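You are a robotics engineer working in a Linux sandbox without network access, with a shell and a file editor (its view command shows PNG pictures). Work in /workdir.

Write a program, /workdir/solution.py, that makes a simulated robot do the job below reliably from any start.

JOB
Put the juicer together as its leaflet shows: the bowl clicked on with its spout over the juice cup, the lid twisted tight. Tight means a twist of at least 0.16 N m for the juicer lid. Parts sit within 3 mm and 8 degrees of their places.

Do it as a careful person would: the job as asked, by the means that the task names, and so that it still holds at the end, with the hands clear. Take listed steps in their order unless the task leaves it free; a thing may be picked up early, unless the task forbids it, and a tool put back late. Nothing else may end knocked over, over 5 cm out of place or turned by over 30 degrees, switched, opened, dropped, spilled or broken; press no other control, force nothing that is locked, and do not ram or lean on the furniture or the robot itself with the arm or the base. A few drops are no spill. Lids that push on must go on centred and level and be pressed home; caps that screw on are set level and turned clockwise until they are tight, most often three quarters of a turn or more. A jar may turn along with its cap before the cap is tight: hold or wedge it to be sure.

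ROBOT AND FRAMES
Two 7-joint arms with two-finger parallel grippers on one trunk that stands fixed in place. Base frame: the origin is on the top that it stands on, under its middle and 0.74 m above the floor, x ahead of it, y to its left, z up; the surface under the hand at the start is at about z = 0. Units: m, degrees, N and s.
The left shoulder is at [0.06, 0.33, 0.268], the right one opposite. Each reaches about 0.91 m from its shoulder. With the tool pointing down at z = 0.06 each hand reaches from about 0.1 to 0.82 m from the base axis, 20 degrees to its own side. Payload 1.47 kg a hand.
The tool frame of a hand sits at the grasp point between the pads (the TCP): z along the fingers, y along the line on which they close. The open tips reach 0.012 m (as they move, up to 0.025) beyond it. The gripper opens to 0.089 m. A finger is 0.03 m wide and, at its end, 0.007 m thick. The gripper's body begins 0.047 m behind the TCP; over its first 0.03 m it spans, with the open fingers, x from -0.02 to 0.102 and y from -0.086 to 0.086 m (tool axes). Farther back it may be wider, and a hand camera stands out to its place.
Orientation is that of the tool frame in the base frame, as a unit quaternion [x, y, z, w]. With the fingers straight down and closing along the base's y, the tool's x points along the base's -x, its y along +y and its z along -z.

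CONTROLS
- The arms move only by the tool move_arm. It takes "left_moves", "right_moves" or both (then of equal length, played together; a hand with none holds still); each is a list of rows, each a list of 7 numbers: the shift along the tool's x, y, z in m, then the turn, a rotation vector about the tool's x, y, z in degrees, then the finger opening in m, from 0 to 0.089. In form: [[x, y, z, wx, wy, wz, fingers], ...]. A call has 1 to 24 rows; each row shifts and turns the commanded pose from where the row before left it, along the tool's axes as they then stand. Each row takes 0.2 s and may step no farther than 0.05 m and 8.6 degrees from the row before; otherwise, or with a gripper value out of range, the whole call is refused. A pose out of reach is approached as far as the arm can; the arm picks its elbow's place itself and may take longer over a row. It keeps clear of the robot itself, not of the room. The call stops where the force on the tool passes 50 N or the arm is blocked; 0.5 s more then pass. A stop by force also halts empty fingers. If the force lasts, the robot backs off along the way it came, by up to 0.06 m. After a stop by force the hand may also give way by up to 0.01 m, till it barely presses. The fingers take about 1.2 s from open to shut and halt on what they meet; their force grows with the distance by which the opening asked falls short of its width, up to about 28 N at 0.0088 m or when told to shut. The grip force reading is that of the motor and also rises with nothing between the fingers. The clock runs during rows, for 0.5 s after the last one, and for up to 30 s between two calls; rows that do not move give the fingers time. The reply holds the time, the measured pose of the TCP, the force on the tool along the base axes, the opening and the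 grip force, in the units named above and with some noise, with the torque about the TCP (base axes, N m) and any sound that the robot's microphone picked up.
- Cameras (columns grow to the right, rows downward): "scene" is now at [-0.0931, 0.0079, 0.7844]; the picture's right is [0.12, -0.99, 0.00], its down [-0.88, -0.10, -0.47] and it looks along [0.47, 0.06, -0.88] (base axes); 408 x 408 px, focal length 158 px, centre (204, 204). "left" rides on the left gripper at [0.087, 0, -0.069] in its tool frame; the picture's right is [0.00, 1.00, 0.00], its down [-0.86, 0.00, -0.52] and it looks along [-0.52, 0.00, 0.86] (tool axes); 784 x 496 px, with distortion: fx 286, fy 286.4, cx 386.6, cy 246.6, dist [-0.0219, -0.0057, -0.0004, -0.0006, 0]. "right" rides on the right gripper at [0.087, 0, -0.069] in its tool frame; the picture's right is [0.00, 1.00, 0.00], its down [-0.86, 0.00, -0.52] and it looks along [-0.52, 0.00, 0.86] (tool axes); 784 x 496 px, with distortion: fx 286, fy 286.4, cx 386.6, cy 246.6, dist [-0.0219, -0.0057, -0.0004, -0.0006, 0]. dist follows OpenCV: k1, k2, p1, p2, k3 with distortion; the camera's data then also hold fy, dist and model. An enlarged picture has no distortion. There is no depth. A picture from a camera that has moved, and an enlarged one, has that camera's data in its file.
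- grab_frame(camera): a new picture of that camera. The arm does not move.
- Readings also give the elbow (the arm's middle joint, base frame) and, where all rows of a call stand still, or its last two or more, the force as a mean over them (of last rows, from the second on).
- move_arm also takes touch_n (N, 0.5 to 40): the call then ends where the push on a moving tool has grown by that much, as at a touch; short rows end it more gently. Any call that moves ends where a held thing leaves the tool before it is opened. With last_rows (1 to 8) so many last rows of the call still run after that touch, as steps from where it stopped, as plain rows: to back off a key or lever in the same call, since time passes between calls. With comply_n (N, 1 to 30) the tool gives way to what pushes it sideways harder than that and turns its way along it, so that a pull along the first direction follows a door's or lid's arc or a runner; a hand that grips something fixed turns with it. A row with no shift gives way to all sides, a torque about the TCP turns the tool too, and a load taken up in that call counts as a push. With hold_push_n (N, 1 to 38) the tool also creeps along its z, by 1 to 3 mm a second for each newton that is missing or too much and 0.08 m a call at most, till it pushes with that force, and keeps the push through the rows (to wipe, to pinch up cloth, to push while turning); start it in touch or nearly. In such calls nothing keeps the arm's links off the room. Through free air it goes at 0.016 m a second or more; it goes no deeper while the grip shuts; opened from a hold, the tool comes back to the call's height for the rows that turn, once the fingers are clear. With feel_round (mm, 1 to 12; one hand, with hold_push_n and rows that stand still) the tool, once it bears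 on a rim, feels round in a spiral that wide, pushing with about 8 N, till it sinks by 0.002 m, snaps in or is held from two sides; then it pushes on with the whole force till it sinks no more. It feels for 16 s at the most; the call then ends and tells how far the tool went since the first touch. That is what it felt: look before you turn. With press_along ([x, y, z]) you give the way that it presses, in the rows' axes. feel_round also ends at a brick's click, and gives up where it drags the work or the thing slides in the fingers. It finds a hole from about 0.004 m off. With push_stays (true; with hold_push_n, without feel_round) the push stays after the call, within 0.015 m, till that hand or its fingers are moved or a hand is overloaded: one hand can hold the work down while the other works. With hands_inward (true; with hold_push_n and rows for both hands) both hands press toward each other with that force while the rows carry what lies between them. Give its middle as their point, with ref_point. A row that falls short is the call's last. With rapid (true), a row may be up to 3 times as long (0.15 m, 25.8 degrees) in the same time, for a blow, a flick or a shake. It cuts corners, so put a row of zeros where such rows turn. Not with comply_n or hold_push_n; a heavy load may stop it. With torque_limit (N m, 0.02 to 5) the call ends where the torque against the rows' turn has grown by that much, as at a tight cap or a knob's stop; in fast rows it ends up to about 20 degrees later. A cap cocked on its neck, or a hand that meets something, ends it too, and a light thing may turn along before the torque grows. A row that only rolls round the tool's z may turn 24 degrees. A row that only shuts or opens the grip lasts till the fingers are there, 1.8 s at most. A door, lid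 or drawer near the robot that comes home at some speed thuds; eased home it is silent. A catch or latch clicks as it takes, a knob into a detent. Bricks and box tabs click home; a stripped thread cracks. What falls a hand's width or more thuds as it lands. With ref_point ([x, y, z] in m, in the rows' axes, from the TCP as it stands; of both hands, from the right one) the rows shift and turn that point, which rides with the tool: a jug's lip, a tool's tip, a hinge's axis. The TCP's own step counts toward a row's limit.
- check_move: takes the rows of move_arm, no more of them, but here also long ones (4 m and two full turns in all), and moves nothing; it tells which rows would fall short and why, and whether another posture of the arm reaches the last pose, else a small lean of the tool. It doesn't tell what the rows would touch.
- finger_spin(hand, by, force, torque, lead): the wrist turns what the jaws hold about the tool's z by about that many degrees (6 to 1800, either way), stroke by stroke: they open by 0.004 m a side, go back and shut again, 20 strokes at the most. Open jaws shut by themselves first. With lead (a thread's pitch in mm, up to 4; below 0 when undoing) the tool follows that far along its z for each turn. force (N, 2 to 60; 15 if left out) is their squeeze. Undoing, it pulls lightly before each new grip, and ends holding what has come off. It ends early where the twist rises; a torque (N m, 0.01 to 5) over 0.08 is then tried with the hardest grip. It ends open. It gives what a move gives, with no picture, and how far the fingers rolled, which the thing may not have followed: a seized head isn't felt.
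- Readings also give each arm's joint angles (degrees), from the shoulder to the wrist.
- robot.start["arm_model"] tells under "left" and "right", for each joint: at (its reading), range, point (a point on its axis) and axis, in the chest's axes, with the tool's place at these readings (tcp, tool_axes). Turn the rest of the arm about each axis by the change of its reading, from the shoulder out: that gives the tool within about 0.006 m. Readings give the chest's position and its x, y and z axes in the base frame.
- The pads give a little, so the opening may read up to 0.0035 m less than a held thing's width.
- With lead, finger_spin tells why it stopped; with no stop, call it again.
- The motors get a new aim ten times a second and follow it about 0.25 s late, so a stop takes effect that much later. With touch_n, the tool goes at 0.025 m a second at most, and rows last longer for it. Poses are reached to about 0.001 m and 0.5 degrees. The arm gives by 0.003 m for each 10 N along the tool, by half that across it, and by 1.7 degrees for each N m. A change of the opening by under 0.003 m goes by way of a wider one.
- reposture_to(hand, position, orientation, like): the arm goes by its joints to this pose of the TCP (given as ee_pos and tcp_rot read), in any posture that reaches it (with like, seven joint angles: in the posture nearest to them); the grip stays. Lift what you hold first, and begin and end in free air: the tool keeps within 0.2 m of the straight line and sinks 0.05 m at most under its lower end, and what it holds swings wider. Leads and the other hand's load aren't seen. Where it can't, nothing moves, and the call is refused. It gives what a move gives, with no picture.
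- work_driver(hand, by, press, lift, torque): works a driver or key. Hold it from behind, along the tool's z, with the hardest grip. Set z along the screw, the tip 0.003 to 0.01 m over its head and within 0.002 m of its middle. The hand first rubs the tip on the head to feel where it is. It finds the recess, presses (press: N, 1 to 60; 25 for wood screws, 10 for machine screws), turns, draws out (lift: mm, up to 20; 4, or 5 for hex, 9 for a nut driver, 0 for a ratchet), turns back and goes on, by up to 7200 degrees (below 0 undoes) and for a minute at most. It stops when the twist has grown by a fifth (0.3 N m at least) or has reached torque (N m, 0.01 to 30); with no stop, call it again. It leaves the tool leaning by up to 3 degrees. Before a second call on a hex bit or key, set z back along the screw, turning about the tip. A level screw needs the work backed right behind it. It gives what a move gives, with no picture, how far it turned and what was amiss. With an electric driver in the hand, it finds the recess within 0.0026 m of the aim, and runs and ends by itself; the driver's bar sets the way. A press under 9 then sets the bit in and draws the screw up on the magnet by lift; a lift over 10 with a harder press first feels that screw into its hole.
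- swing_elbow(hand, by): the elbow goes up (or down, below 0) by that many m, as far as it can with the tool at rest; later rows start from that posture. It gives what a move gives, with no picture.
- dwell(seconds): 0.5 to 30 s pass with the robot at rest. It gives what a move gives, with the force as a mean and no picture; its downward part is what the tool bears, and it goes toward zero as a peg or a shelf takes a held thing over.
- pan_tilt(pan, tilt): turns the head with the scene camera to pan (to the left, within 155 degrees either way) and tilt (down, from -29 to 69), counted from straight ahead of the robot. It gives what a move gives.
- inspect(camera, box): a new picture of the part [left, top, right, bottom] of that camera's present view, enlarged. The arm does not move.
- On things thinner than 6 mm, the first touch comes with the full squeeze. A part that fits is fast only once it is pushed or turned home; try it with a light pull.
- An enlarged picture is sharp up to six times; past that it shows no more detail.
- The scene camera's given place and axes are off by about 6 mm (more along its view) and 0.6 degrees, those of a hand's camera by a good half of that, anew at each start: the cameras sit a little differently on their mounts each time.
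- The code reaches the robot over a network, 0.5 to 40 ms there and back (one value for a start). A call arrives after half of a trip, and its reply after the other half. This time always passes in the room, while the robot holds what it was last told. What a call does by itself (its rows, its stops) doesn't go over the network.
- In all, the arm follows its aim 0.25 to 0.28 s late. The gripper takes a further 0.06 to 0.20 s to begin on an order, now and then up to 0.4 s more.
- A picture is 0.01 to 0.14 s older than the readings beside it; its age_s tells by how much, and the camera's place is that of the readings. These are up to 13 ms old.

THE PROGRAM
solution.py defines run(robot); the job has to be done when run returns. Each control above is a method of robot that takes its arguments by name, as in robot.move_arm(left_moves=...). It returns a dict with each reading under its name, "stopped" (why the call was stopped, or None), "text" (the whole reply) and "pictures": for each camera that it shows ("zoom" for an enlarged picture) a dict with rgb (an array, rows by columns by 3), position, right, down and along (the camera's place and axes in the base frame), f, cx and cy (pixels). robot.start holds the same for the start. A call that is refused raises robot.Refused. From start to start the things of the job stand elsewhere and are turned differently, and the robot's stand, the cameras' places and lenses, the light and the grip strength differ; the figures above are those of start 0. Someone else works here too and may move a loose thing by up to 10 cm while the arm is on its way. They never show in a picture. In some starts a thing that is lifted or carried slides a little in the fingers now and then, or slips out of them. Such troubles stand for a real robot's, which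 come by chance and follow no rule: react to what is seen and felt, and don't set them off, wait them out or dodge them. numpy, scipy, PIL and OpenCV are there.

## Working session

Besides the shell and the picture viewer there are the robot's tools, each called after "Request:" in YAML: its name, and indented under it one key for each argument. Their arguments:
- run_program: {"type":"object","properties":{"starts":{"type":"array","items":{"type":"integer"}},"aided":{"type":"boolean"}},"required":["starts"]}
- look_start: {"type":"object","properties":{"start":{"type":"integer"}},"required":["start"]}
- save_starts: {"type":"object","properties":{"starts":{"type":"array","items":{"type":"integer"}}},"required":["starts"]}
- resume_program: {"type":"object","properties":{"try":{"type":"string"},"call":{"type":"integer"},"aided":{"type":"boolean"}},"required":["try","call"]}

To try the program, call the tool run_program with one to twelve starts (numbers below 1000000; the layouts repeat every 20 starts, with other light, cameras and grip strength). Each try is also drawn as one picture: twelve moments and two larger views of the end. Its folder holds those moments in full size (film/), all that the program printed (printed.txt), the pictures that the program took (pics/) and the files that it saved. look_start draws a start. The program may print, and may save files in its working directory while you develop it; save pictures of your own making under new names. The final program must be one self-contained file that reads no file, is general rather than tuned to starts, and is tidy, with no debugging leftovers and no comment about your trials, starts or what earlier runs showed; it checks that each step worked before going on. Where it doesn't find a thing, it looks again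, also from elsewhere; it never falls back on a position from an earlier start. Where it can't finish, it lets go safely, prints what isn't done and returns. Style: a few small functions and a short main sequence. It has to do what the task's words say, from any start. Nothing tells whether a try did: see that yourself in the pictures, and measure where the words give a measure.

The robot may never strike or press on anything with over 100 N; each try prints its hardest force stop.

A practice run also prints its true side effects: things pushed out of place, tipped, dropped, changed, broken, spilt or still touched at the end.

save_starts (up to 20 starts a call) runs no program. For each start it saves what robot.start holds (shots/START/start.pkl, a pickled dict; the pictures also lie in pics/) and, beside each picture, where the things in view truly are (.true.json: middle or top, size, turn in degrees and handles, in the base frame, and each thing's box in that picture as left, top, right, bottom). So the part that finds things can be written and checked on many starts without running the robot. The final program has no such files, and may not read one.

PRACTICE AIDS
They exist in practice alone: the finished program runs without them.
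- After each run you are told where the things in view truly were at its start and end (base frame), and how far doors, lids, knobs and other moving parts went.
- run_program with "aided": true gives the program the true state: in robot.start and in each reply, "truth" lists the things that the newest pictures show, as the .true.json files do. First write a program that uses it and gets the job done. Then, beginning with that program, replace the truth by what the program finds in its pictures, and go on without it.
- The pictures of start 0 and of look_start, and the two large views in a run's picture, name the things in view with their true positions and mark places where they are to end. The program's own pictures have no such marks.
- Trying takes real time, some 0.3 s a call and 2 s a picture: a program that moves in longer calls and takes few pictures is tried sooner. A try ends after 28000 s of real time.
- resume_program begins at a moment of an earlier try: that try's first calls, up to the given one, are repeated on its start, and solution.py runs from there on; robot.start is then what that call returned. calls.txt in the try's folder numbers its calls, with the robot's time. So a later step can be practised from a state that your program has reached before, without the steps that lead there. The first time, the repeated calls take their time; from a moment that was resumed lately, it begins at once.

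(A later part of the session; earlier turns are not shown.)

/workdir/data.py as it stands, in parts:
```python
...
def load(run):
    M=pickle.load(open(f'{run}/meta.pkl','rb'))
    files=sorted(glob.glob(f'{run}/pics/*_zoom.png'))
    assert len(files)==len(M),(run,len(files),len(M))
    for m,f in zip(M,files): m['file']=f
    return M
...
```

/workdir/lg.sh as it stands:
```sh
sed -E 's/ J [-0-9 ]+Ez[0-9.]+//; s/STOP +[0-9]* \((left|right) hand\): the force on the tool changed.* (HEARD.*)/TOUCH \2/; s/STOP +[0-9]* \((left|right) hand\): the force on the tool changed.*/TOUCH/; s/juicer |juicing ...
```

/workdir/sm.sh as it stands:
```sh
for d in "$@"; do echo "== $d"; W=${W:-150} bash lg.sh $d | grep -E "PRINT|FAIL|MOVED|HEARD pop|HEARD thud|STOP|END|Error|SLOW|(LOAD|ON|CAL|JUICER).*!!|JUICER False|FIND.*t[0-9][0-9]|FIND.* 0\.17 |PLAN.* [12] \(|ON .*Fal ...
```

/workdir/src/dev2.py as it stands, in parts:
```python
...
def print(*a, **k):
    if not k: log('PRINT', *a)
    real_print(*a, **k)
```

```bash
cd /workdir && W=140 bash lg.sh runs/032_start36 | grep -B8 -A24 "HEARD pop"; python - <<'E'
import glob,json
for f in glob.glob('/workdir/shots/4/pics/*.true.json'):
    for t in json.load(open(f))['things']:
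        if 'tray' in t['name']: print(t['name'],t['centre'],t['yaw'])
E
W=170 bash lg.sh runs/032_start27 | grep -B3 -A14 "LOAD auger.*!!"
```

```text
179 321s l lower>size_up>travel (429.2 27.1 276.6 y-98 t0.1) F [0.1, 0.2, -0.7] Tz 0.03 w46.6  
  JUICER True d(-0.8 -0.4 0.0) dy-0.3 Tt0 [0.71, 0.74, 0.66]
181 323s l lower>travel (334.2 84.1 278.4 y-97 t0.2) F [0.4, 0.1, -0.1] Tz -0.01 w46.6  
  LOAD lid (334.4 84.4 215.3 y-127 t0.2) d(0.3 -0.7 -0.7) Tt0 [0.81, 0.83, 0.78] slid 0.9
183 325s l lower (334.9 84.7 255.9 y-97 t0.2) F [0.2, 1.0, -0.9] Tz -0.02 w46.6  
  LOAD lid (334.9 84.7 192.9 y-127 t0.2) d(-0.2 -0.2 -1.1) Tt0 [0.83, 0.87, 0.79] slid 0.4
185 326s l lower (334.7 84.8 252.7 y-97 t0.2) F [-0.1, 0.0, -1.0] Tz -0.03 w46.6  
186 329s l lower (334.8 84.5 241.4 y-97 t0.2) F [0.4, 0.2, 0.3] Tz -0.03 w46.6  
187 330s l press (335.2 84.5 239.4 y-97 t0.1) F [-2.3, 1.1, 4.2] Tz -0.02 w46.6  HEARD pop
188 332s l click>press (335.2 84.5 239.4 y-97 t0.1) F [-1.7, -0.8, 6.8] Tz 0.02 w46.6  
189 333s l click (334.0 84.8 244.6 y-97 t0.2) F [0.3, -0.6, -0.5] Tz 0.01 w46.6  
190 335s l click>press (334.1 84.9 239.5 y-97 t0.1) F [-1.1, 0.9, 3.4] Tz 0.01 w45.9  
191 336s l click>press (334.2 84.9 239.5 y-97 t0.1) F [-2.4, 2.5, 7.9] Tz 0.02 w45.9  
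192 338s l click (335.0 83.8 241.6 y-97 t0.1) F [1.0, -0.3, -4.8] Tz -0.01 w45.9  
193 340s l click>press (335.1 84.4 239.7 y-97 t0.2) F [-1.3, 1.4, 3.0] Tz 0.01 w45.9  HEARD snap
194 340s l tighten>press (335.1 84.4 239.7 y-109 t0.1) F [-1.3, 2.5, 8.4] Tz 0.08 w45.9  
195 341s l tighten>press (334.8 84.8 239.5 y-121 t0.1) F [-2.1, 4.4, 7.8] Tz 0.04 w45.9  
196 342s l tighten>press (334.7 84.8 239.2 y-133 t0.0) F [-3.3, 3.2, 8.0] Tz 0.05 w45.9  
197 343s l tighten>press (334.5 84.8 238.9 y-145 t0.1) F [-0.9, 3.6, 9.1] Tz 0.06 w45.9  
198 344s l tighten>press (334.4 84.9 238.6 y-157 t0.0) F [-0.3, 1.8, 8.6] Tz 0.06 w45.9  
199 345s l tighten>press (334.7 85.1 238.5 y-169 t0.2) F [-1.7, 2.4, 9.4] Tz 0.02 w45.9  
200 346s l tighten>press (334.7 85.2 238.2 y179 t0.3) F [-2.3, 1.5, 9.0] Tz 0.08 w45.9  
201 347s l tighten>press (334.5 85.4 237.9 y167 t0.4) F [-1.2, 2.0, 7.2] Tz 0.02 w45.9  
202 348s l tighten>press (334.4 85.5 237.6 y155 t0.6) F [0.4, 1.2, 9.2] Tz 0.02 w45.9  
203 349s l tighten>press (334.6 85.6 237.4 y143 t0.5) F [-2.1, 1.6, 8.6] Tz 0.02 w45.9  
204 350s l tighten>press (334.8 85.5 236.9 y131 t0.6) F [2.2, -0.9, 7.7] Tz 0.03 w45.9  
205 351s l tighten>press (334.9 85.6 236.6 y119 t0.6) F [1.0, 0.3, 9.2] Tz 0.04 w45.9  
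206 352s l tighten>press (335.0 85.8 236.3 y107 t0.6) F [2.0, -0.2, 8.0] Tz 0.04 w45.9  
207 353s l tighten>press (335.1 85.9 236.0 y95 t0.6) F [0.8, 0.0, 8.4] Tz 0.05 w45.9  
208 354s l tighten>press (335.1 85.8 235.7 y83 t0.5) F [-0.7, -1.3, 8.6] Tz 0.14 w45.9  
209 355s l tighten>press (335.1 85.8 235.5 y79 t0.6) F [0.4, 1.5, 9.7] Tz 0.24 w45.9  
210 357s l tighten>press (335.1 85.9 235.3 y75 t0.6) F [0.4, 2.1, 8.5] Tz 0.25 w45.9  
211 358s l tighten>press (335.3 86.2 235.1 y71 t0.6) F [0.8, 0.3, 9.9] Tz 0.19 w45.9  
left juicer tray [0.367, 0.463, 0.006] -90.0
left juicer tray [0.367, 0.463, 0.006] -90.0
left juicer tray [0.367, 0.463, 0.006] -90.0
169 288s r lower>size_up>travel (256.0 72.4 303.9 y-100 t10.3) F [0.9, 1.7, -2.0] Tz 0.04 w17.8  
  JUICER True d(-1.4 -0.7 0.0) dy0.8 Tt0 [0.69, 0.76, 0.74]
171 291s r lower>travel (162.9 133.7 303.8 y-100 t9.8) F [0.1, 0.5, -0.9] Tz 0.0 w17.8  
  LOAD auger (160.5 116.8 213.5 y-100 t9.9) d(-0.5 -6.6 0.9) !! Tt0 [0.56, 0.59, 0.6] slid 13.4
173 293s r lower (161.9 133.0 283.5 y-100 t0.2) F [-0.1, 0.2, -2.1] Tz -0.02 w17.8  
  LOAD auger (164.5 144.8 192.2 y-100 t10.7) d(0.2 -1.3 -0.5) Tt10 [0.61, 0.82, 0.8] slid 13.4
175 297s r lower (163.2 135.5 228.1 y-100 t10.8) F [0.6, -0.6, -1.0] Tz -0.02 w17.8  
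176 299s r lower (162.7 135.6 220.6 y-100 t10.8) F [0.2, 0.4, -0.6] Tz -0.01 w17.8 TOUCH
177 300s r lower (162.3 135.2 227.4 y-100 t10.8) F [-0.1, -0.3, -1.1] Tz 0.01 w17.8  
178 302s r lower (163.8 136.0 215.7 y-100 t10.5) F [2.2, 0.3, -1.6] Tz 0.04 w17.8  
179 304s r lower (163.1 136.0 196.3 y-100 t10.3) F [1.0, -1.1, 0.9] Tz 0.03 w17.8 TOUCH
180 306s r let_go>fingers (162.9 136.3 196.3 y-100 t10.4) F [-0.4, -1.4, 0.0] Tz -0.02 w23.6  
181 307s r let_go>fingers (162.9 136.3 196.2 y-100 t10.4) F [0.6, -0.2, 0.4] Tz -0.01 w33.4  
182 308s r let_go (164.6 145.8 255.9 y-100 t10.3) F [0.2, 0.3, -0.2] Tz 0.04 w33.4  
  JUICER True d(0.3 -0.6 0.0) dy0.8 Tt0 [0.61, 0.69, 0.74]
  ON auger ('(-2.2 -1.0 -0.4 y-0 t1.3)', 'd(0.5 -2.1 -0.4) Tt0', True) [0.61, 0.69, 0.74, 0.84, 0.84, 0.85]
PRINT the auger is in place
184 312s r plan>make_way>park>travel (430.2 -302.1 416.3 y-180 t7.7) F [-0.5, 0.5, 1.1] Tz 0.0 w33.4  
```

Request:
run_program:
  starts: [40,41,42,43,45,46,48,50,51,52,53,54]
  aided: true

```text
start 40: the program ran to its end; ended at 547 s after 341 calls; force stops 0; side effects: none; picture: runs/033_start40/film.png
truly, at the start (base frame, m): juicer base middle [0.271, -0.068, 0.066], turned -114.0 degrees; wiper cage middle [0.26, 0.393, 0.042], turned 152.0 degrees; juicer sieve middle [0.412, -0.4, 0.043], turned -85.0 degrees; auger middle [0.219, -0.237, 0.043], turned 93.0 degrees; pusher middle [0.202, 0.509, 0.042], turned 73.0 degrees; juice cup middle [0.282, 0.111, 0.033], turned 53.0 degrees; juicing bowl middle [0.378, -0.281, 0.047], turned -85.0 degrees; juicer lid middle [0.403, 0.35, 0.041], turned -90.0 degrees; juicer leaflet middle [0.496, 0.05, 0.133], turned -90.0 degrees; right juicer tray middle [0.306, -0.333, 0.006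], turned -85.0 degrees
truly, at the end (base frame, m): juicer base middle [0.27, -0.068, 0.066], turned -114.0 degrees; wiper cage middle [0.304, -0.083, 0.142], turned 75.0 degrees; juicer sieve middle [0.303, -0.082, 0.143], turned -56.0 degrees; pusher middle [0.303, -0.082, 0.226], turned 89.0 degrees; juice cup middle [0.212, -0.042, 0.042], turned 139.0 degrees; juicing bowl middle [0.274, -0.089, 0.143], turned -116.0 degrees; juicer lid middle [0.304, -0.083, 0.211], turned 87.0 degrees; left juicer tray middle [0.308, 0.415, 0.006], turned -90.0 degrees; right juicer tray middle [0.306, -0.333, 0.006], turned -85.0 degrees
the juice cup is in place
the juicing bowl is in place
the wiper cage is in place
the juicer sieve does not go in; trying again
the juicer sieve is in place
the auger is in place
the juicer lid is in place
the pusher is in place

start 41: the program ran to its end; ended at 483 s after 307 calls; force stops 0; side effects: none; picture: runs/033_start41/film.png
truly, at the start (base frame, m): juicer base middle [0.241, 0.176, 0.066], turned -31.0 degrees; wiper cage middle [0.366, 0.589, 0.042], turned -90.0 degrees; juicer sieve middle [0.445, -0.305, 0.043], turned -89.0 degrees; auger middle [0.177, -0.003, 0.039], turned -122.0 degrees; pusher middle [0.168, 0.494, 0.042], turned 107.0 degrees; juice cup middle [0.244, 0.601, 0.037], turned -9.0 degrees; juicing bowl middle [0.419, -0.184, 0.047], turned -89.0 degrees; juicer lid middle [0.362, 0.459, 0.041], turned -90.0 degrees; juicer leaflet middle [0.5, 0.139, 0.133], turned -90.0 degrees; left juicer tray middle [0.267, 0.524, 0.006], turned -90.0 degrees; right juicer tray middle [0.344, -0.232, 0.006], turned -89.0 degrees
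truly, at the end (base frame, m): juicer base middle [0.241, 0.176, 0.066], turned -31.0 degrees; wiper cage middle [0.259, 0.207, 0.142], turned -76.0 degrees; juicer sieve middle [0.258, 0.207, 0.143], turned -25.0 degrees; pusher middle [0.26, 0.207, 0.225], turned 24.0 degrees; juice cup middle [0.209, 0.122, 0.042], turned -52.0 degrees; juicing bowl middle [0.264, 0.177, 0.143], turned -30.0 degrees; juicer lid middle [0.26, 0.207, 0.21], turned 176.0 degrees; right juicer tray middle [0.344, -0.232, 0.006], turned -89.0 degrees
the juice cup is in place
the juicing bowl is in place
the wiper cage has swung in the fingers; trying again
the wiper cage is in place
the juicer sieve is in place
the auger is in place
the juicer lid has left the fingers; trying again
the juicer lid is in place
the pusher is in place

start 42: the program ran to its end; ended at 412 s after 258 calls; force stops 0; side effects: none; picture: runs/033_start42/film.png
truly, at the start (base frame, m): juicer base middle [0.315, 0.224, 0.066], turned 123.0 degrees; wiper cage middle [0.406, 0.594, 0.042], turned -17.0 degrees; juicer sieve middle [0.272, -0.3, 0.043], turned -91.0 degrees; auger middle [0.437, -0.142, 0.043], turned 87.0 degrees; pusher middle [0.301, 0.402, 0.042], turned 17.0 degrees; juice cup middle [0.244, 0.545, 0.037], turned 152.0 degrees; juicing bowl middle [0.257, -0.136, 0.047], turned 166.0 degrees; juicer lid middle [0.453, 0.45, 0.041], turned -90.0 degrees; juicer leaflet middle [0.546, 0.15, 0.133], turned -90.0 degrees; right juicer tray middle [0.358, -0.215, 0.006], turned -90.0 degrees; left juicer tray middle [0.358, 0.515, 0.006], turned -90.0 degrees
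truly, at the end (base frame, m): juicer base middle [0.315, 0.224, 0.066], turned 123.0 degrees; wiper cage middle [0.283, 0.204, 0.142], turned -94.0 degrees; juicer sieve middle [0.282, 0.205, 0.143], turned -42.0 degrees; pusher middle [0.285, 0.204, 0.225], turned -23.0 degrees; juice cup middle [0.368, 0.259, 0.042], turned 88.0 degrees; juicing bowl middle [0.294, 0.233, 0.143], turned 122.0 degrees; juicer lid middle [0.284, 0.204, 0.21], turned 120.0 degrees; left juicer tray middle [0.358, 0.515, 0.006], turned -90.0 degrees; right juicer tray middle [0.358, -0.215, 0.006], turned -90.0 degrees
the juice cup is not where it was; trying again
the juice cup is in place
the juicing bowl is in place
the wiper cage is in place
the juicer sieve is in place
the auger is in place
the juicer lid is in place
the pusher is in place

start 43: the program ran to its end; ended at 415 s after 258 calls; force stops 0; side effects: none; picture: runs/033_start43/film.png
truly, at the start (base frame, m): juicer base middle [0.293, 0.168, 0.066], turned -153.0 degrees; wiper cage middle [0.455, 0.528, 0.042], turned -92.0 degrees; juicer sieve middle [0.481, -0.365, 0.043], turned 144.0 degrees; auger middle [0.287, -0.423, 0.039], turned 135.0 degrees; pusher middle [0.268, 0.383, 0.042], turned 41.0 degrees; juice cup middle [0.324, 0.491, 0.037], turned 58.0 degrees; juicing bowl middle [0.321, -0.175, 0.047], turned 112.0 degrees; juicer lid middle [0.445, 0.399, 0.041], turned -92.0 degrees; juicer leaflet middle [0.546, 0.1, 0.133], turned -90.0 degrees; right juicer tray middle [0.358, -0.265, 0.006], turned -90.0 degrees; left juicer tray middle [0.352, 0.467, 0.006], turned -92.0 degrees
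truly, at the end (base frame, m): juicer base middle [0.293, 0.167, 0.066], turned -153.0 degrees; wiper cage middle [0.308, 0.135, 0.142], turned -157.0 degrees; juicer sieve middle [0.309, 0.136, 0.143], turned -160.0 degrees; pusher middle [0.309, 0.135, 0.225], turned -15.0 degrees; juice cup middle [0.264, 0.224, 0.042], turned -37.0 degrees; juicing bowl middle [0.281, 0.148, 0.143], turned -153.0 degrees; juicer lid middle [0.309, 0.135, 0.21], turned 114.0 degrees; right juicer tray middle [0.358, -0.265, 0.006], turned -90.0 degrees; left juicer tray middle [0.352, 0.467, 0.006], turned -92.0 degrees
the juice cup is in place
the juicing bowl is in place
the wiper cage is in place
the juicer sieve is in place
the auger is in place
the juicer lid is in place
the pusher is in place

start 45: the program ran to its end; ended at 386 s after 240 calls; force stops 0; side effects: none; picture: runs/033_start45/film.png
truly, at the start (base frame, m): juicer base middle [0.294, 0.204, 0.066], turned -116.0 degrees; wiper cage middle [0.408, 0.548, 0.042], turned -23.0 degrees; juicer sieve middle [0.498, -0.208, 0.043], turned -46.0 degrees; auger middle [0.327, -0.303, 0.043], turned -45.0 degrees; pusher middle [0.276, 0.513, 0.042], turned -20.0 degrees; juice cup middle [0.245, 0.382, 0.037], turned 120.0 degrees; juicing bowl middle [0.292, -0.082, 0.045], turned -30.0 degrees; juicer lid middle [0.453, 0.4, 0.041], turned -90.0 degrees; juicer leaflet middle [0.546, 0.1, 0.133], turned -90.0 degrees; left juicer tray middle [0.358, 0.465, 0.006], turned -90.0 degrees; right juicer tray middle [0.37, -0.268, 0.006], turned -89.0 degrees
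truly, at the end (base frame, m): juicer base middle [0.294, 0.204, 0.066], turned -116.0 degrees; wiper cage middle [0.327, 0.188, 0.142], turned -91.0 degrees; juicer sieve middle [0.327, 0.188, 0.143], turned -1.0 degrees; pusher middle [0.326, 0.188, 0.225], turned -90.0 degrees; juice cup middle [0.236, 0.231, 0.042], turned 57.0 degrees; juicing bowl middle [0.297, 0.182, 0.143], turned -116.0 degrees; juicer lid middle [0.327, 0.188, 0.21], turned 116.0 degrees; right juicer tray middle [0.37, -0.268, 0.006], turned -89.0 degrees; left juicer tray middle [0.358, 0.465, 0.006], turned -90.0 degrees
the juice cup is in place
the juicing bowl is in place
the wiper cage is in place
the juicer sieve is in place
the auger is in place
the juicer lid is in place
the pusher is in place

start 46: the program ran to its end; ended at 435 s after 264 calls; force stops 0; side effects: none; picture: runs/033_start46/film.png
truly, at the start (base frame, m): juicer base middle [0.25, 0.025, 0.066], turned -118.0 degrees; wiper cage middle [0.458, 0.5, 0.042], turned -90.0 degrees; juicer sieve middle [0.461, -0.4, 0.043], turned -83.0 degrees; auger middle [0.17, -0.148, 0.039], turned -14.0 degrees; pusher middle [0.563, 0.466, 0.038], turned -20.0 degrees; juice cup middle [0.381, 0.392, 0.037], turned 38.0 degrees; juicing bowl middle [0.247, -0.337, 0.047], turned -119.0 degrees; juicer lid middle [0.325, 0.239, 0.037], turned -142.0 degrees; juicer leaflet middle [0.55, 0.065, 0.133], turned -90.0 degrees; right juicer tray middle [0.353, -0.337, 0.006], turned -83.0 degrees
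truly, at the end (base frame, m): juicer base middle [0.25, 0.025, 0.066], turned -118.0 degrees; wiper cage middle [0.281, 0.007, 0.142], turned -173.0 degrees; juicer sieve middle [0.281, 0.007, 0.143], turned -9.0 degrees; pusher middle [0.282, 0.007, 0.226], turned -134.0 degrees; juice cup middle [0.194, 0.055, 0.042], turned -23.0 degrees; juicing bowl middle [0.252, 0.002, 0.143], turned -118.0 degrees; juicer lid middle [0.282, 0.007, 0.211], turned 128.0 degrees; left juicer tray middle [0.358, 0.435, 0.006], turned -90.0 degrees; right juicer tray middle [0.353, -0.337, 0.006], turned -83.0 degrees
the juice cup is in place
the juicing bowl is in place
the wiper cage is in place
the juicer sieve is in place
the auger is in place
the juicer lid is in place
the pusher is in place

start 48: the program ran to its end; ended at 396 s after 246 calls; force stops 0; side effects: none; picture: runs/033_start48/film.png
truly, at the start (base frame, m): juicer base middle [0.296, 0.085, 0.066], turned -35.0 degrees; wiper cage middle [0.457, 0.487, 0.042], turned -88.0 degrees; juicer sieve middle [0.307, -0.114, 0.039], turned -148.0 degrees; auger middle [0.295, -0.307, 0.043], turned 80.0 degrees; pusher middle [0.259, 0.512, 0.042], turned 145.0 degrees; juice cup middle [0.349, 0.466, 0.037], turned -171.0 degrees; juicing bowl middle [0.485, -0.3, 0.047], turned 6.0 degrees; juicer lid middle [0.455, 0.357, 0.041], turned -88.0 degrees; juicer leaflet middle [0.546, 0.05, 0.133], turned -90.0 degrees; left juicer tray middle [0.359, 0.419, 0.006], turned -88.0 degrees; right juicer tray middle [0.382, -0.315, 0.006], turned -90.0 degrees
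truly, at the end (base frame, m): juicer base middle [0.296, 0.085, 0.066], turned -35.0 degrees; wiper cage middle [0.316, 0.116, 0.142], turned -145.0 degrees; juicer sieve middle [0.315, 0.116, 0.143], turned -127.0 degrees; pusher middle [0.317, 0.115, 0.226], turned 179.0 degrees; juice cup middle [0.259, 0.033, 0.042], turned 78.0 degrees; juicing bowl middle [0.319, 0.085, 0.143], turned -35.0 degrees; juicer lid middle [0.317, 0.115, 0.211], turned 133.0 degrees; right juicer tray middle [0.382, -0.315, 0.006], turned -90.0 degrees; left juicer tray middle [0.359, 0.419, 0.006], turned -88.0 degrees
the juice cup is in place
the juicing bowl is in place
the wiper cage is in place
the juicer sieve is in place
the auger is in place
the juicer lid is in place
the pusher is in place

start 50: the program ran to its end; ended at 388 s after 239 calls; force stops 0; side effects: jc bowl is still touched; picture: runs/033_start50/film.png
truly, at the start (base frame, m): juicer base middle [0.238, 0.068, 0.066], turned 152.0 degrees; wiper cage middle [0.362, 0.596, 0.042], turned -176.0 degrees; juicer sieve middle [0.449, -0.309, 0.043], turned -88.0 degrees; auger middle [0.249, -0.14, 0.043], turned 171.0 degrees; pusher middle [0.326, 0.313, 0.038], turned -142.0 degrees; juice cup middle [0.23, 0.256, 0.033], turned -130.0 degrees; juicing bowl middle [0.421, -0.189, 0.047], turned -88.0 degrees; juicer lid middle [0.373, 0.457, 0.041], turned -88.0 degrees; juicer leaflet middle [0.492, 0.146, 0.133], turned -90.0 degrees; right juicer tray middle [0.347, -0.237, 0.006], turned -88.0 degrees
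truly, at the end (base frame, m): juicer base middle [0.238, 0.068, 0.066], turned 152.0 degrees; wiper cage middle [0.362, 0.596, 0.042], turned -176.0 degrees; juicer sieve middle [0.449, -0.309, 0.043], turned -88.0 degrees; auger middle [0.249, -0.14, 0.043], turned 171.0 degrees; pusher middle [0.326, 0.313, 0.038], turned -142.0 degrees; juice cup middle [0.269, 0.123, 0.042], turned 18.0 degrees; juicing bowl middle [0.172, 0.214, 0.046], turned -98.0 degrees; juicer lid middle [0.373, 0.457, 0.041], turned -88.0 degrees; right juicer tray middle [0.347, -0.237, 0.006], turned -88.0 degrees
the juice cup is in place
the juicing bowl has left the fingers; trying again
the juicing bowl is not where it was; trying again
the juicing bowl lies otherwise than it seemed; trying again
the juicing bowl lies otherwise than it seemed; trying again
the juicing bowl is not where it was; trying again
Not done: juicing bowl, wiper cage, juicer sieve, auger, juicer lid, pusher, as no hand can take the juicing bowl where it lies

start 51: the program ran to its end; ended at 417 s after 257 calls; force stops 0; side effects: none; picture: runs/033_start51/film.png
truly, at the start (base frame, m): juicer base middle [0.256, 0.061, 0.066], turned -56.0 degrees; wiper cage middle [0.348, 0.549, 0.042], turned 0.0 degrees; juicer sieve middle [0.555, -0.372, 0.039], turned 137.0 degrees; auger middle [0.292, -0.224, 0.043], turned 148.0 degrees; pusher middle [0.297, 0.37, 0.042], turned 84.0 degrees; juice cup middle [0.283, 0.276, 0.033], turned 77.0 degrees; juicing bowl middle [0.434, -0.219, 0.047], turned -90.0 degrees; juicer lid middle [0.453, 0.4, 0.041], turned -90.0 degrees; juicer leaflet middle [0.546, 0.1, 0.133], turned -90.0 degrees; right juicer tray middle [0.358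, -0.265, 0.006], turned -90.0 degrees
truly, at the end (base frame, m): juicer base middle [0.256, 0.061, 0.066], turned -56.0 degrees; wiper cage middle [0.285, 0.082, 0.142], turned -94.0 degrees; juicer sieve middle [0.285, 0.083, 0.143], turned -166.0 degrees; pusher middle [0.286, 0.082, 0.225], turned 32.0 degrees; juice cup middle [0.202, 0.026, 0.042], turned -5.0 degrees; juicing bowl middle [0.277, 0.053, 0.143], turned -57.0 degrees; juicer lid middle [0.286, 0.082, 0.21], turned 108.0 degrees; left juicer tray middle [0.358, 0.465, 0.006], turned -90.0 degrees; right juicer tray middle [0.358, -0.265, 0.006], turned -90.0 degrees
the juice cup is in place
the juicing bowl is in place
the wiper cage is in place
the juicer sieve is in place
the auger is in place
the juicer lid is in place
the pusher is in place

start 52: the program ran to its end; ended at 395 s after 244 calls; force stops 0; side effects: none; picture: runs/033_start52/film.png
truly, at the start (base frame, m): juicer base middle [0.293, 0.13, 0.066], turned 161.0 degrees; wiper cage middle [0.458, 0.53, 0.042], turned -90.0 degrees; juicer sieve middle [0.485, -0.277, 0.043], turned 114.0 degrees; auger middle [0.322, -0.326, 0.043], turned 78.0 degrees; pusher middle [0.402, 0.291, 0.038], turned 164.0 degrees; juice cup middle [0.346, 0.377, 0.037], turned -73.0 degrees; juicing bowl middle [0.283, -0.167, 0.047], turned 170.0 degrees; juicer lid middle [0.453, 0.4, 0.041], turned -90.0 degrees; juicer leaflet middle [0.546, 0.1, 0.133], turned -90.0 degrees; right juicer tray middle [0.352, -0.278, 0.006], turned -95.0 degrees; left juicer tray middle [0.358, 0.465, 0.006], turned -90.0 degrees
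truly, at the end (base frame, m): juicer base middle [0.293, 0.13, 0.066], turned 161.0 degrees; wiper cage middle [0.281, 0.096, 0.142], turned -160.0 degrees; juicer sieve middle [0.28, 0.096, 0.143], turned 170.0 degrees; pusher middle [0.281, 0.097, 0.225], turned 113.0 degrees; juice cup middle [0.314, 0.191, 0.042], turned -18.0 degrees; juicing bowl middle [0.271, 0.125, 0.143], turned 161.0 degrees; juicer lid middle [0.281, 0.096, 0.21], turned 87.0 degrees; right juicer tray middle [0.352, -0.278, 0.006], turned -95.0 degrees; left juicer tray middle [0.358, 0.465, 0.006], turned -90.0 degrees
the juice cup is in place
the juicing bowl is in place
the wiper cage is in place
the juicer sieve is in place
the auger is in place
the juicer lid is in place
the pusher is in place

start 53: the program ran to its end; ended at 517 s after 326 calls; force stops 0; side effects: none; picture: runs/033_start53/film.png
truly, at the start (base frame, m): juicer base middle [0.247, 0.011, 0.066], turned 128.0 degrees; wiper cage middle [0.458, 0.53, 0.042], turned -90.0 degrees; juicer sieve middle [0.248, -0.356, 0.043], turned 32.0 degrees; auger middle [0.302, -0.254, 0.043], turned 92.0 degrees; pusher middle [0.277, 0.18, 0.038], turned 85.0 degrees; juice cup middle [0.333, 0.295, 0.033], turned -41.0 degrees; juicing bowl middle [0.45, -0.283, 0.047], turned -20.0 degrees; juicer lid middle [0.453, 0.4, 0.041], turned -90.0 degrees; juicer leaflet middle [0.546, 0.1, 0.133], turned -90.0 degrees; right juicer tray middle [0.359, -0.274, 0.006], turned -89.0 degrees
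truly, at the end (base frame, m): juicer base middle [0.247, 0.011, 0.066], turned 128.0 degrees; wiper cage middle [0.218, -0.011, 0.142], turned 175.0 degrees; juicer sieve middle [0.218, -0.011, 0.143], turned 118.0 degrees; pusher middle [0.218, -0.011, 0.226], turned 58.0 degrees; juice cup middle [0.298, 0.051, 0.042], turned 55.0 degrees; juicing bowl middle [0.225, 0.019, 0.143], turned 130.0 degrees; juicer lid middle [0.218, -0.011, 0.211], turned 92.0 degrees; right juicer tray middle [0.359, -0.274, 0.006], turned -89.0 degrees; left juicer tray middle [0.358, 0.465, 0.006], turned -90.0 degrees
the juice cup is in place
the juicing bowl is in place
the wiper cage is in place
the juicer sieve is in place
the auger is in place
the juicer lid is in place
the pusher is in place

start 54: the program ran to its end; ended at 630 s after 434 calls; force stops 0; side effects: none; picture: runs/033_start54/film.png
truly, at the start (base frame, m): juicer base middle [0.212, -0.012, 0.066], turned 5.0 degrees; wiper cage middle [0.418, 0.479, 0.042], turned -90.0 degrees; juicer sieve middle [0.446, -0.371, 0.043], turned 41.0 degrees; auger middle [0.218, -0.373, 0.043], turned 54.0 degrees; pusher middle [0.209, 0.396, 0.042], turned 142.0 degrees; juice cup middle [0.345, 0.056, 0.033], turned 102.0 degrees; juicing bowl middle [0.293, -0.24, 0.047], turned 95.0 degrees; juicer lid middle [0.236, 0.185, 0.037], turned -171.0 degrees; juicer leaflet middle [0.496, 0.05, 0.133], turned -90.0 degrees; right juicer tray middle [0.323, -0.326, 0.006], turned -93.0 degrees; left juicer tray middle [0.308, 0.415, 0.006], turned -90.0 degrees
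truly, at the end (base frame, m): juicer base middle [0.212, -0.012, 0.066], turned 5.0 degrees; wiper cage middle [0.208, 0.024, 0.142], turned -175.0 degrees; juicer sieve middle [0.207, 0.024, 0.143], turned 119.0 degrees; pusher middle [0.209, 0.023, 0.225], turned 50.0 degrees; juice cup middle [0.218, -0.076, 0.042], turned 149.0 degrees; juicing bowl middle [0.23, 0.003, 0.143], turned 7.0 degrees; juicer lid middle [0.209, 0.024, 0.21], turned 118.0 degrees; right juicer tray middle [0.323, -0.326, 0.006], turned -93.0 degrees; left juicer tray middle [0.308, 0.415, 0.006], turned -90.0 degrees
the juice cup is in place
the juicing bowl does not go in; trying again
the juicing bowl does not go in; trying again
the juicing bowl is in place
the wiper cage is in place
the juicer sieve is in place
the auger is in place
the juicer lid is in place
the pusher is in place
```

```bash
cd /workdir; N=40 bash sm.sh runs/033_* | grep -v "SLOW calib"
```

```text
== runs/033_start40
  LOAD sieve (300.2 -56.7 213.4 y35 t12.6) d(78.6 5.5 -7.5) !! Tt14 [0.39, 0.48, 0.56] slid 25.8
  LOAD sieve (308.4 -83.5 184.9 y35 t7.2) d(82.3 9.4 -9.4) !! Tt27 [0.34, 0.48, 0.47] slid 7.9
  LOAD sieve (302.5 -80.1 216.6 y36 t1.3) d(81.7 15.0 -8.5) !! Tt23 [0.47, 0.49, 0.44] slid 2.1
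  LOAD sieve (303.2 -82.8 193.5 y35 t0.6) d(81.6 12.4 -8.5) !! Tt24 [0.51, 0.48, 0.49] slid 1.3
  LOAD sieve (305.0 -80.0 215.3 y36 t1.2) d(82.1 13.1 -8.8) !! Tt24 [0.47, 0.45, 0.45] slid 1.9
  LOAD sieve (305.0 -83.1 193.2 y35 t0.5) d(82.8 12.1 -8.8) !! Tt26 [0.47, 0.48, 0.44] slid 0.8
  LOAD sieve (302.4 -77.9 209.0 y35 t3.3) d(82.5 16.2 -16.0) !! Tt26 [0.41, 0.46, 0.47] slid 8.3
  LOAD sieve (304.7 -82.7 193.3 y35 t0.6) d(82.7 16.7 -14.7) !! Tt29 [0.49, 0.46, 0.49] slid 1.1
PRINT the sieve does not go in; trying again
  FAIL see_load the sieve cannot be made out in the fingers [0.26, 0.36, 0.39]
  FIND sieve 0.17 0.54 (242.8 35.0 0.4 y59 t0.0) d(-1.2 1.0 0.4) Tt0
  FIND sieve 0.17 0.33 (265.9 65.3 29.3 y-156 t79.0) d(-1.4 0.9 -2.2) Tt0
  FIND sieve 0.17 0.24 (255.0 32.9 80.0 y90 t180.0) d(11.0 -1.1 2.0) !! Tt0
  FIND sieve 0.17 0.48 (242.9 31.2 -5.5 y-110 t4.0) d(-3.9 -2.9 -5.6) !! Tt0
  FIND pusher 0.17 0.29 (199.0 510.8 -1.2 y-42 t0.0) d(-3.0 1.8 -5.2) !! Tt0
  FIND pusher 0.17 0.18 (65.3 584.2 20.6 y-58 t85.0) d(-140.6 37.5 -18.0) !! Tt0
  FIND pusher 0.17 0.12 (195.4 506.2 75.2 y-135 t180.0) d(-6.6 -2.8 -4.8) !! Tt0
  FIND pusher 0.17 0.16 (203.2 620.0 64.0 y98 t113.7) d(35.8 113.7 6.7) !! Tt0
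  FIND sieve None 0.33 (267.4 67.7 32.1 y-105 t79.0) d(0.7 2.9 0.5) Tt0
  FIND sieve None 0.24 (255.0 32.9 79.9 y0 t180.0) d(11.0 -1.1 1.9) !! Tt0
  FIND pusher None 0.26 (223.9 8.3 21.0 y-80 t85.0) d(45.9 -471.4 -17.7) !! Tt0
  FIND pusher None 0.21 (216.4 32.0 76.2 y-76 t180.0) d(14.4 -477.0 -3.8) !! Tt0
  FIND pusher None 0.38 (211.5 37.7 73.5 y-110 t158.7) d(22.1 -476.9 -3.9) !! Tt0
  FIND sieve 0.17 0.81 (244.3 34.1 -1.2 y59 t0.0) d(0.3 0.1 -1.2) Tt0
  ON sieve False [0.79, 0.82, 0.83, 0.66, 0.64, 0.69]
  ON sieve ('(2.4 -16.1 6.4 y0 t12.4)', 'd(0.4 -1.2 0.5) Tt11', False) [0.73, 0.71, 0.64, 0.68, 0.88, 0.89]
END  cup 0.2/0 t0 bowl 0.2/0 t0 dy-2 cage 0.7/0 t0 ieve 0.9/0 t0 uger 0.7/0 t0  lid 0.7/1 t0 sher 0.9/1 t0
== runs/033_start41
  LOAD cage (258.2 244.1 222.0 y-90 t25.1) d(19.0 4.0 25.4) !! Tt22 [0.35, 0.42, 0.42] slid 37.4
PRINT the cage has swung in the fingers; trying again
  ON sieve ('(-10.1 -11.7 6.4 y-0 t12.4)', 'd(1.8 -0.4 0.5) Tt11', False) [0.8, 0.79, 0.79, 0.66, 0.83, 0.68]
  ON sieve ('(-3.2 -4.3 2.9 y-0 t5.5)', 'd(2.0 1.2 -0.3) Tt5', False) [0.73, 0.7, 0.73, 0.71, 0.81, 0.75]
PRINT the lid has left the fingers; trying again
  FIND lid 0 0.06 (326.2 324.8 1.8 y10 t0.0) d(-8.8 -49.2 -7.2) !! Tt10
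  FIND lid 0.17 0.48 (332.0 373.5 2.8 y86 t0.0) d(-3.0 -0.5 -6.2) !! Tt10
END  cup 0.8/0 t0 bowl 0.7/0 t0 dy1 cage 0.8/0 t0 ieve 1.8/0 t0 uger 0.8/0 t0  lid 0.4/0 t0 sher 0.4/0 t0
== runs/033_start42
  FAIL sight the cup is not where it was [0.18, 0.21, 0.29]
PRINT the cup is not where it was; trying again
  FIND cup 0.17 0.57 (283.6 491.0 4.2 y-92 t0.0) d(0.6 0.0 0.2) Tt0
  ON sieve False [0.76, 0.76, 0.69, 0.65, 0.63, 0.69]
  ON sieve ('(8.4 13.6 6.3 y0 t12.2)', 'd(1.3 1.1 0.4) Tt11', False) [0.68, 0.68, 0.66, 0.62, 0.73, 0.74]
  ON sieve ('(6.3 10.0 5.2 y-0 t10.0)', 'd(1.8 2.1 0.6) Tt9', False) [0.72, 0.71, 0.7, 0.69, 0.72, 0.7]
END  cup 0.5/0 t0 bowl 0.9/0 t0 dy-1 cage 1.4/0 t0 ieve 2.5/0 t0 uger 0.4/0 t0  lid 0.4/0 t0 sher 0.6/0 t0
== runs/033_start43
  ON sieve ('(13.9 -5.6 6.3 y0 t12.1)', 'd(2.3 -0.1 0.4) Tt11', False) [0.78, 0.79, 0.76, 0.64, 0.7, 0.63]
END  cup 0.5/0 t0 bowl 1.7/0 t0 dy0 cage 1.7/0 t0 ieve 1.6/0 t0 uger 0.8/0 t0  lid 0.8/0 t0 sher 0.8/0 t0
== runs/033_start45
  ON sieve ('(-0.4 3.8 0.6 y-0 t1.2)', 'd(2.0 2.1 0.6) !! Tt0', False) [0.77, 0.83, 0.78, 0.62, 0.72, 0.75]
END  cup 1.2/0 t0 bowl 0.7/0 t0 dy0 cage 0.2/0 t0 ieve 0.2/0 t0 uger 1.3/0 t0  lid 0.2/0 t0 sher 0.8/0 t0
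== runs/033_start46
  ON sieve ('(12.1 -11.5 7.0 y0 t13.5)', 'd(1.6 -0.6 0.9) Tt11', False) [0.81, 0.81, 0.8, 0.65, 0.66, 0.65]
  ON sieve ('(-0.9 2.0 0.6 y-0 t1.2)', 'd(3.8 0.7 0.6) !! Tt0', True) [0.79, 0.78, 0.79, 0.71, 0.78, 0.68]
END  cup 0.2/0 t0 bowl 1.0/0 t0 dy0 cage 1.5/0 t0 ieve 1.5/0 t0 uger 0.3/0 t0  lid 0.9/1 t0 sher 0.9/1 t0
== runs/033_start48
  ON sieve ('(-11.6 -10.0 5.7 y0 t10.9)', 'd(0.7 0.0 -1.0) Tt13', False) [0.78, 0.79, 0.81, 0.65, 0.65, 0.65]
  LOAD auger (313.7 110.8 186.4 y-56 t3.8) d(-1.2 -2.8 -1.7) !! Tt0 [0.58, 0.68, 0.66] slid 9.1
END  cup 0.6/0 t0 bowl 0.4/0 t0 dy0 cage 1.4/0 t0 ieve 2.2/0 t0 uger 0.9/0 t0  lid 0.1/1 t0 sher 0.1/1 t0
== runs/033_start50
  LOAD bowl (212.2 47.6 131.9 y152 t8.8) d(-5.1 4.0 7.9) dy0.2 !! Tt8 [0.43, 0.42, 0.69] slid 32.5
  LOAD bowl (209.4 50.3 133.6 y144 t9.1) d(-3.7 6.2 10.6) dy-0.1 !! Tt9 [0.35, 0.44, 0.85] slid 19.4
PRINT the bowl has left the fingers; trying again
  FIND bowl 0 0.02 (209.3 22.8 -0.6 y90 t0.0) d(7.5 -202.3 38.4) dy-172.1 !! Tt153
  FIND bowl 0.17 0.25 (172.2 204.4 3.4 y45 t0.0) d(-29.7 -20.7 42.4) dy142.6 !! Tt153
  FIND bowl 0.17 0.25 (187.7 170.0 53.0 y148 t90.0) d(-14.1 -55.0 92.0) dy-114.2 !! Tt153
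  FIND bowl 0.17 0.22 (201.0 90.2 67.2 y120 t100.0) d(-0.8 -134.8 106.2) dy-142.2 !! Tt153
  FIND bowl 0.17 0.29 (227.1 159.5 43.6 y-139 t59.8) d(25.2 -65.5 82.6) dy-40.7 !! Tt153
  FIND bowl None 0.25 (176.6 200.1 3.8 y52 t0.0) d(-25.3 -24.9 42.8) dy150.1 !! Tt153
  FIND bowl None 0.44 (499.2 -508.1 89.2 y83 t90.0) d(297.3 -733.2 128.2) dy-178.7 !! Tt153
  FIND bowl None 0.29 (150.4 273.9 67.5 y52 t100.0) d(-51.4 48.9 106.5) dy150.3 !! Tt153
  FIND bowl None 0.36 (191.9 85.1 43.3 y96 t45.9) d(-10.0 -139.9 82.3) dy-165.6 !! Tt153
  FIND bowl 0 0.03 (202.4 16.1 -0.4 y89 t0.0) d(0.5 -209.0 37.6) dy-173.2 !! Tt153
  FIND bowl 0.17 0.28 (167.8 214.8 1.6 y2 t0.0) d(-34.0 -10.2 39.6) dy99.5 !! Tt153
  FIND bowl 0.17 0.30 (221.5 200.9 79.2 y150 t90.0) d(19.6 -24.1 117.2) dy-111.9 !! Tt153
  FIND bowl 0.17 0.24 (135.7 223.9 66.1 y98 t100.0) d(-66.1 -1.1 104.1) dy-163.6 !! Tt153
  FIND bowl 0.17 0.21 (188.8 226.0 47.6 y-114 t25.5) d(-13.1 0.9 85.6) dy-15.8 !! Tt153
  FIND bowl None 0.31 (150.8 240.0 3.6 y-12 t0.0) d(-51.0 15.0 41.6) dy85.6 !! Tt153
  FIND bowl None 0.32 (198.9 172.4 79.5 y158 t90.0) d(-2.9 -52.7 117.5) dy-103.6 !! Tt153
  FIND bowl None 0.31 (163.2 265.9 67.5 y-17 t100.0) d(-38.6 40.8 105.5) dy80.8 !! Tt153
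  FIND bowl None 0.45 (152.7 240.2 16.2 y-4 t22.2) d(-49.2 15.2 54.2) dy93.9 !! Tt153
  FIND bowl 0 0.03 (195.2 28.6 -1.4 y34 t0.0) d(-5.7 -196.4 35.6) dy132.2 !! Tt154
  FIND bowl 0.17 0.25 (135.6 218.5 2.2 y28 t0.0) d(-65.2 -6.6 39.2) dy126.4 !! Tt154
  FIND bowl 0.17 0.28 (167.6 157.6 90.3 y8 t90.0) d(-34.3 -67.4 127.3) dy105.7 !! Tt154
  FIND bowl 0.17 0.29 (157.3 102.9 98.4 y155 t100.0) d(-44.6 -122.2 135.4) dy-106.5 !! Tt154
  FIND bowl 0.17 0.27 (139.5 223.5 17.8 y52 t21.1) d(-62.4 -1.5 54.8) dy149.6 !! Tt154
  FIND bowl None 0.26 (136.2 218.1 2.3 y29 t0.0) d(-65.7 -7.0 39.3) dy127.1 !! Tt154
  FIND bowl None 0.44 (520.1 568.8 54.9 y47 t90.0) d(318.2 343.8 91.9) dy145.2 !! Tt154
  FIND bowl None 0.34 (145.5 189.8 66.8 y-13 t100.0) d(-56.4 -35.3 103.8) dy85.0 !! Tt154
  FIND bowl None 0.27 (489.6 -492.2 63.4 y86 t85.7) d(287.7 -717.2 100.4) dy-175.7 !! Tt154
  FIND bowl 0 0.03 (210.5 22.0 -0.2 y96 t0.0) d(9.7 -203.0 36.8) dy-165.9 !! Tt154
  FIND bowl 0.17 0.23 (175.9 202.7 1.9 y45 t0.0) d(-25.0 -22.4 38.9) dy143.0 !! Tt154
  FIND bowl 0.17 0.27 (150.1 165.4 91.0 y-77 t90.0) d(-50.7 -59.6 128.0) dy21.2 !! Tt154
  FIND bowl 0.17 0.26 (155.5 88.0 102.8 y142 t100.0) d(-45.4 -137.1 139.8) dy-119.8 !! Tt154
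  FIND bowl 0.17 0.24 (186.8 228.9 46.6 y-116 t29.8) d(-14.0 3.8 83.6) dy-17.6 !! Tt154
  FIND bowl None 0.25 (141.2 247.7 2.2 y-0 t0.0) d(-59.6 22.7 39.2) dy97.5 !! Tt154
  FIND bowl None 0.44 (497.6 -523.5 56.0 y84 t90.0) d(296.8 -748.6 93.0) dy-177.9 !! Tt154
  FIND bowl None 0.39 (580.0 324.2 103.0 y-157 t100.0) d(379.2 99.1 140.0) dy-59.1 !! Tt154
== runs/033_start51
  LOAD bowl (285.5 84.4 152.5 y-57 t2.1) d(0.3 2.3 3.5) dy0.6 !! Tt2 [0.45, 0.88, 0.88] slid 8.8
  ON sieve ('(-6.9 -8.4 4.3 y-0 t8.3)', 'd(1.3 0.7 -0.1) Tt7', False) [0.81, 0.81, 0.83, 0.67, 0.57, 0.76]
  ON sieve ('(1.5 1.8 0.6 y-0 t1.2)', 'd(3.4 -1.0 0.6) !! Tt0', True) [0.78, 0.78, 0.77, 0.8, 0.78, 0.77]
  LOAD auger (283.0 76.4 192.2 y94 t4.9) d(-1.7 -3.6 -1.0) !! Tt1 [0.69, 0.71, 0.7] slid 6.5
END  cup 1.4/0 t0 bowl 0.4/0 t0 dy-1 cage 1.4/0 t0 ieve 2.0/0 t0 uger 0.6/0 t0  lid 0.6/0 t0 sher 0.6/0 t0
== runs/033_start52
  ON sieve ('(14.0 4.1 5.6 y0 t10.8)', 'd(2.6 -0.7 -1.1) Tt12', False) [0.77, 0.75, 0.77, 0.63, 0.66, 0.74]
END  cup 1.0/-0 t0 bowl 1.3/-0 t0 dy0 cage 0.5/-0 t0 ieve 1.2/-0 t0 uger 0.5/-0 t0  lid 0.5/-0 t0 sher 1.5/-0 t0
== runs/033_start53
  LOAD bowl (217.9 -13.8 158.1 y124 t0.8) d(-2.9 -3.0 -2.9) dy-1.9 !! Tt1 [0.52, 0.7, 0.73] slid 3.3
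  LOAD bowl (218.3 -11.2 138.5 y128 t0.1) d(-2.6 -2.9 -1.5) dy-2.2 !! Tt1 [0.75, 0.71, 0.69] slid 0.7
  LOAD bowl (218.5 -10.7 160.5 y128 t0.3) d(-2.4 -3.4 -1.5) dy-2.1 !! Tt1 [0.68, 0.71, 0.71] slid 0.7
  LOAD bowl (219.9 -11.1 139.5 y128 t0.1) d(-2.0 -2.9 -1.5) dy-1.9 !! Tt1 [0.74, 0.71, 0.62] slid 0.3
  LOAD bowl (218.7 -10.3 161.3 y128 t0.4) d(-2.2 -3.0 -0.7) dy-2.4 !! Tt2 [0.78, 0.78, 0.78] slid 0.5
  LOAD bowl (221.5 -10.1 138.6 y128 t0.3) d(-1.4 -2.8 -0.4) dy-1.8 !! Tt2 [0.68, 0.69, 0.67] slid 0.4
  ON sieve ('(4.7 3.1 2.6 y-0 t5.0)', 'd(1.4 1.1 2.5) !! Tt0', False) [0.8, 0.81, 0.83, 0.6, 0.86, 0.87]
  LOAD auger (215.8 -16.1 213.5 y-120 t5.6) d(-2.4 -3.7 -0.7) !! Tt0 [0.62, 0.66, 0.67] slid 8.3
  LOAD auger (218.0 -11.2 193.0 y-121 t0.1) d(-2.0 -3.3 -2.0) !! Tt5 [0.67, 0.67, 0.69] slid 0.7
  LOAD auger (213.2 -20.3 192.8 y-120 t8.3) d(-3.1 -5.4 -2.6) !! Tt0 [0.59, 0.73, 0.69] slid 10.7
  LOAD auger (222.1 -7.6 215.0 y-120 t2.2) d(-0.9 -3.8 -1.0) !! Tt8 [0.66, 0.69, 0.72] slid 4.8
END  cup 1.3/0 t0 bowl 1.4/0 t0 dy2 cage 0.5/0 t0 ieve 0.5/0 t0 uger 0.5/0 t0  lid 0.5/1 t0 sher 0.5/1 t0
== runs/033_start54
  LOAD bowl (208.3 24.2 158.2 y4 t1.4) d(-2.9 2.8 -2.8) dy-1.6 !! Tt0 [0.52, 0.68, 0.69] slid 4.0
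  LOAD bowl (210.4 24.7 139.8 y5 t0.4) d(-2.4 2.7 -1.2) dy-2.0 !! Tt1 [0.72, 0.72, 0.68] slid 0.1
  LOAD bowl (209.7 23.2 138.4 y5 t0.3) d(-2.1 2.1 0.4) dy-2.1 !! Tt2 [0.72, 0.7, 0.69] slid 0.4
PRINT the bowl does not go in; trying again
  LOAD bowl (270.5 -264.2 30.3 y11 t0.4) d(-2.5 1.6 -0.7) dy-1.1 !! Tt1 [0.7, 0.7, 0.7] slid 0.6
  FIND auger 0.17 0.39 (210.7 -381.5 1.4 y-88 t0.0) d(-7.3 -8.5 -2.6) !! Tt0
  FIND auger 0.17 0.31 (232.4 -369.9 22.8 y156 t84.0) d(-10.9 -26.3 -16.1) !! Tt0
  FIND auger 0.17 0.23 (209.7 -373.2 78.2 y-63 t180.0) d(-8.3 -0.2 -3.8) !! Tt0
  FIND auger 0.17 0.29 (213.4 -374.0 72.6 y98 t166.6) d(-12.8 -5.0 -8.3) !! Tt0
  FIND auger None 0.25 (266.1 692.8 23.3 y130 t84.0) d(31.4 1100.8 -15.6) !! Tt0
  FIND auger None 0.22 (206.3 -376.6 78.9 y106 t180.0) d(-11.7 -3.6 -3.1) !! Tt0
  FIND auger None 0.33 (214.6 -374.7 72.0 y-99 t165.1) d(-12.6 -5.8 -8.7) !! Tt0
  LOAD bowl (206.1 23.5 160.5 y2 t1.4) d(-3.2 2.0 -1.5) dy-0.5 !! Tt0 [0.51, 0.73, 0.69] slid 2.9
  LOAD bowl (209.6 23.3 138.6 y5 t0.1) d(-2.5 1.9 -0.4) dy-0.8 !! Tt1 [0.73, 0.72, 0.69] slid 0.6
  LOAD bowl (209.5 22.9 162.3 y5 t0.3) d(-2.6 1.5 -0.7) dy-0.7 !! Tt1 [0.73, 0.71, 0.72] slid 0.6
PRINT the bowl does not go in; trying again
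  FIND auger 0.17 0.41 (210.5 -381.5 1.3 y-87 t0.0) d(-7.5 -8.5 -2.7) !! Tt0
  FIND auger 0.17 0.25 (232.2 -369.9 23.0 y91 t84.0) d(-10.6 -26.7 -15.9) !! Tt0
  FIND auger 0.17 0.25 (208.6 -376.1 76.7 y0 t180.0) d(-9.4 -3.1 -5.3) !! Tt0
  FIND auger 0.17 0.32 (211.4 -371.7 78.8 y177 t166.0) d(-15.2 -2.6 -2.1) !! Tt0
  FIND auger None 0.24 (187.8 -363.4 23.3 y-35 t84.0) d(-1.1 -15.9 -15.6) !! Tt0
  FIND auger None 0.27 (208.7 -375.8 77.8 y45 t180.0) d(-9.3 -2.8 -4.2) !! Tt0
  ON sieve ('(-15.8 -0.6 6.5 y-0 t12.6)', 'd(2.3 -0.1 0.6) Tt11', False) [0.81, 0.81, 0.8, 0.64, 0.63, 0.68]
  ON sieve ('(0.2 -0.1 1.1 y0 t2.1)', 'd(4.0 -2.0 1.0) !! Tt0', True) [0.79, 0.75, 0.74, 0.69, 0.87, 0.86]
  LOAD auger (209.2 19.7 181.6 y76 t3.2) d(-1.7 -5.3 -9.4) !! Tt1 [0.57, 0.54, 0.68] slid 11.4
  LOAD auger (207.4 24.4 216.9 y76 t0.6) d(-1.5 -5.2 -8.1) !! Tt5 [0.74, 0.71, 0.75] slid 0.8
  LOAD auger (209.0 23.5 192.4 y76 t0.3) d(-1.8 -5.4 -8.6) !! Tt5 [0.72, 0.7, 0.59] slid 0.5
END  cup 0.9/-0 t0 bowl 0.3/-0 t0 dy2 cage 0.9/-0 t0 ieve 1.9/-0 t0 uger 1.0/-0 t0  lid 0.4/-0 t0 sher 1.4/-0 t0
```

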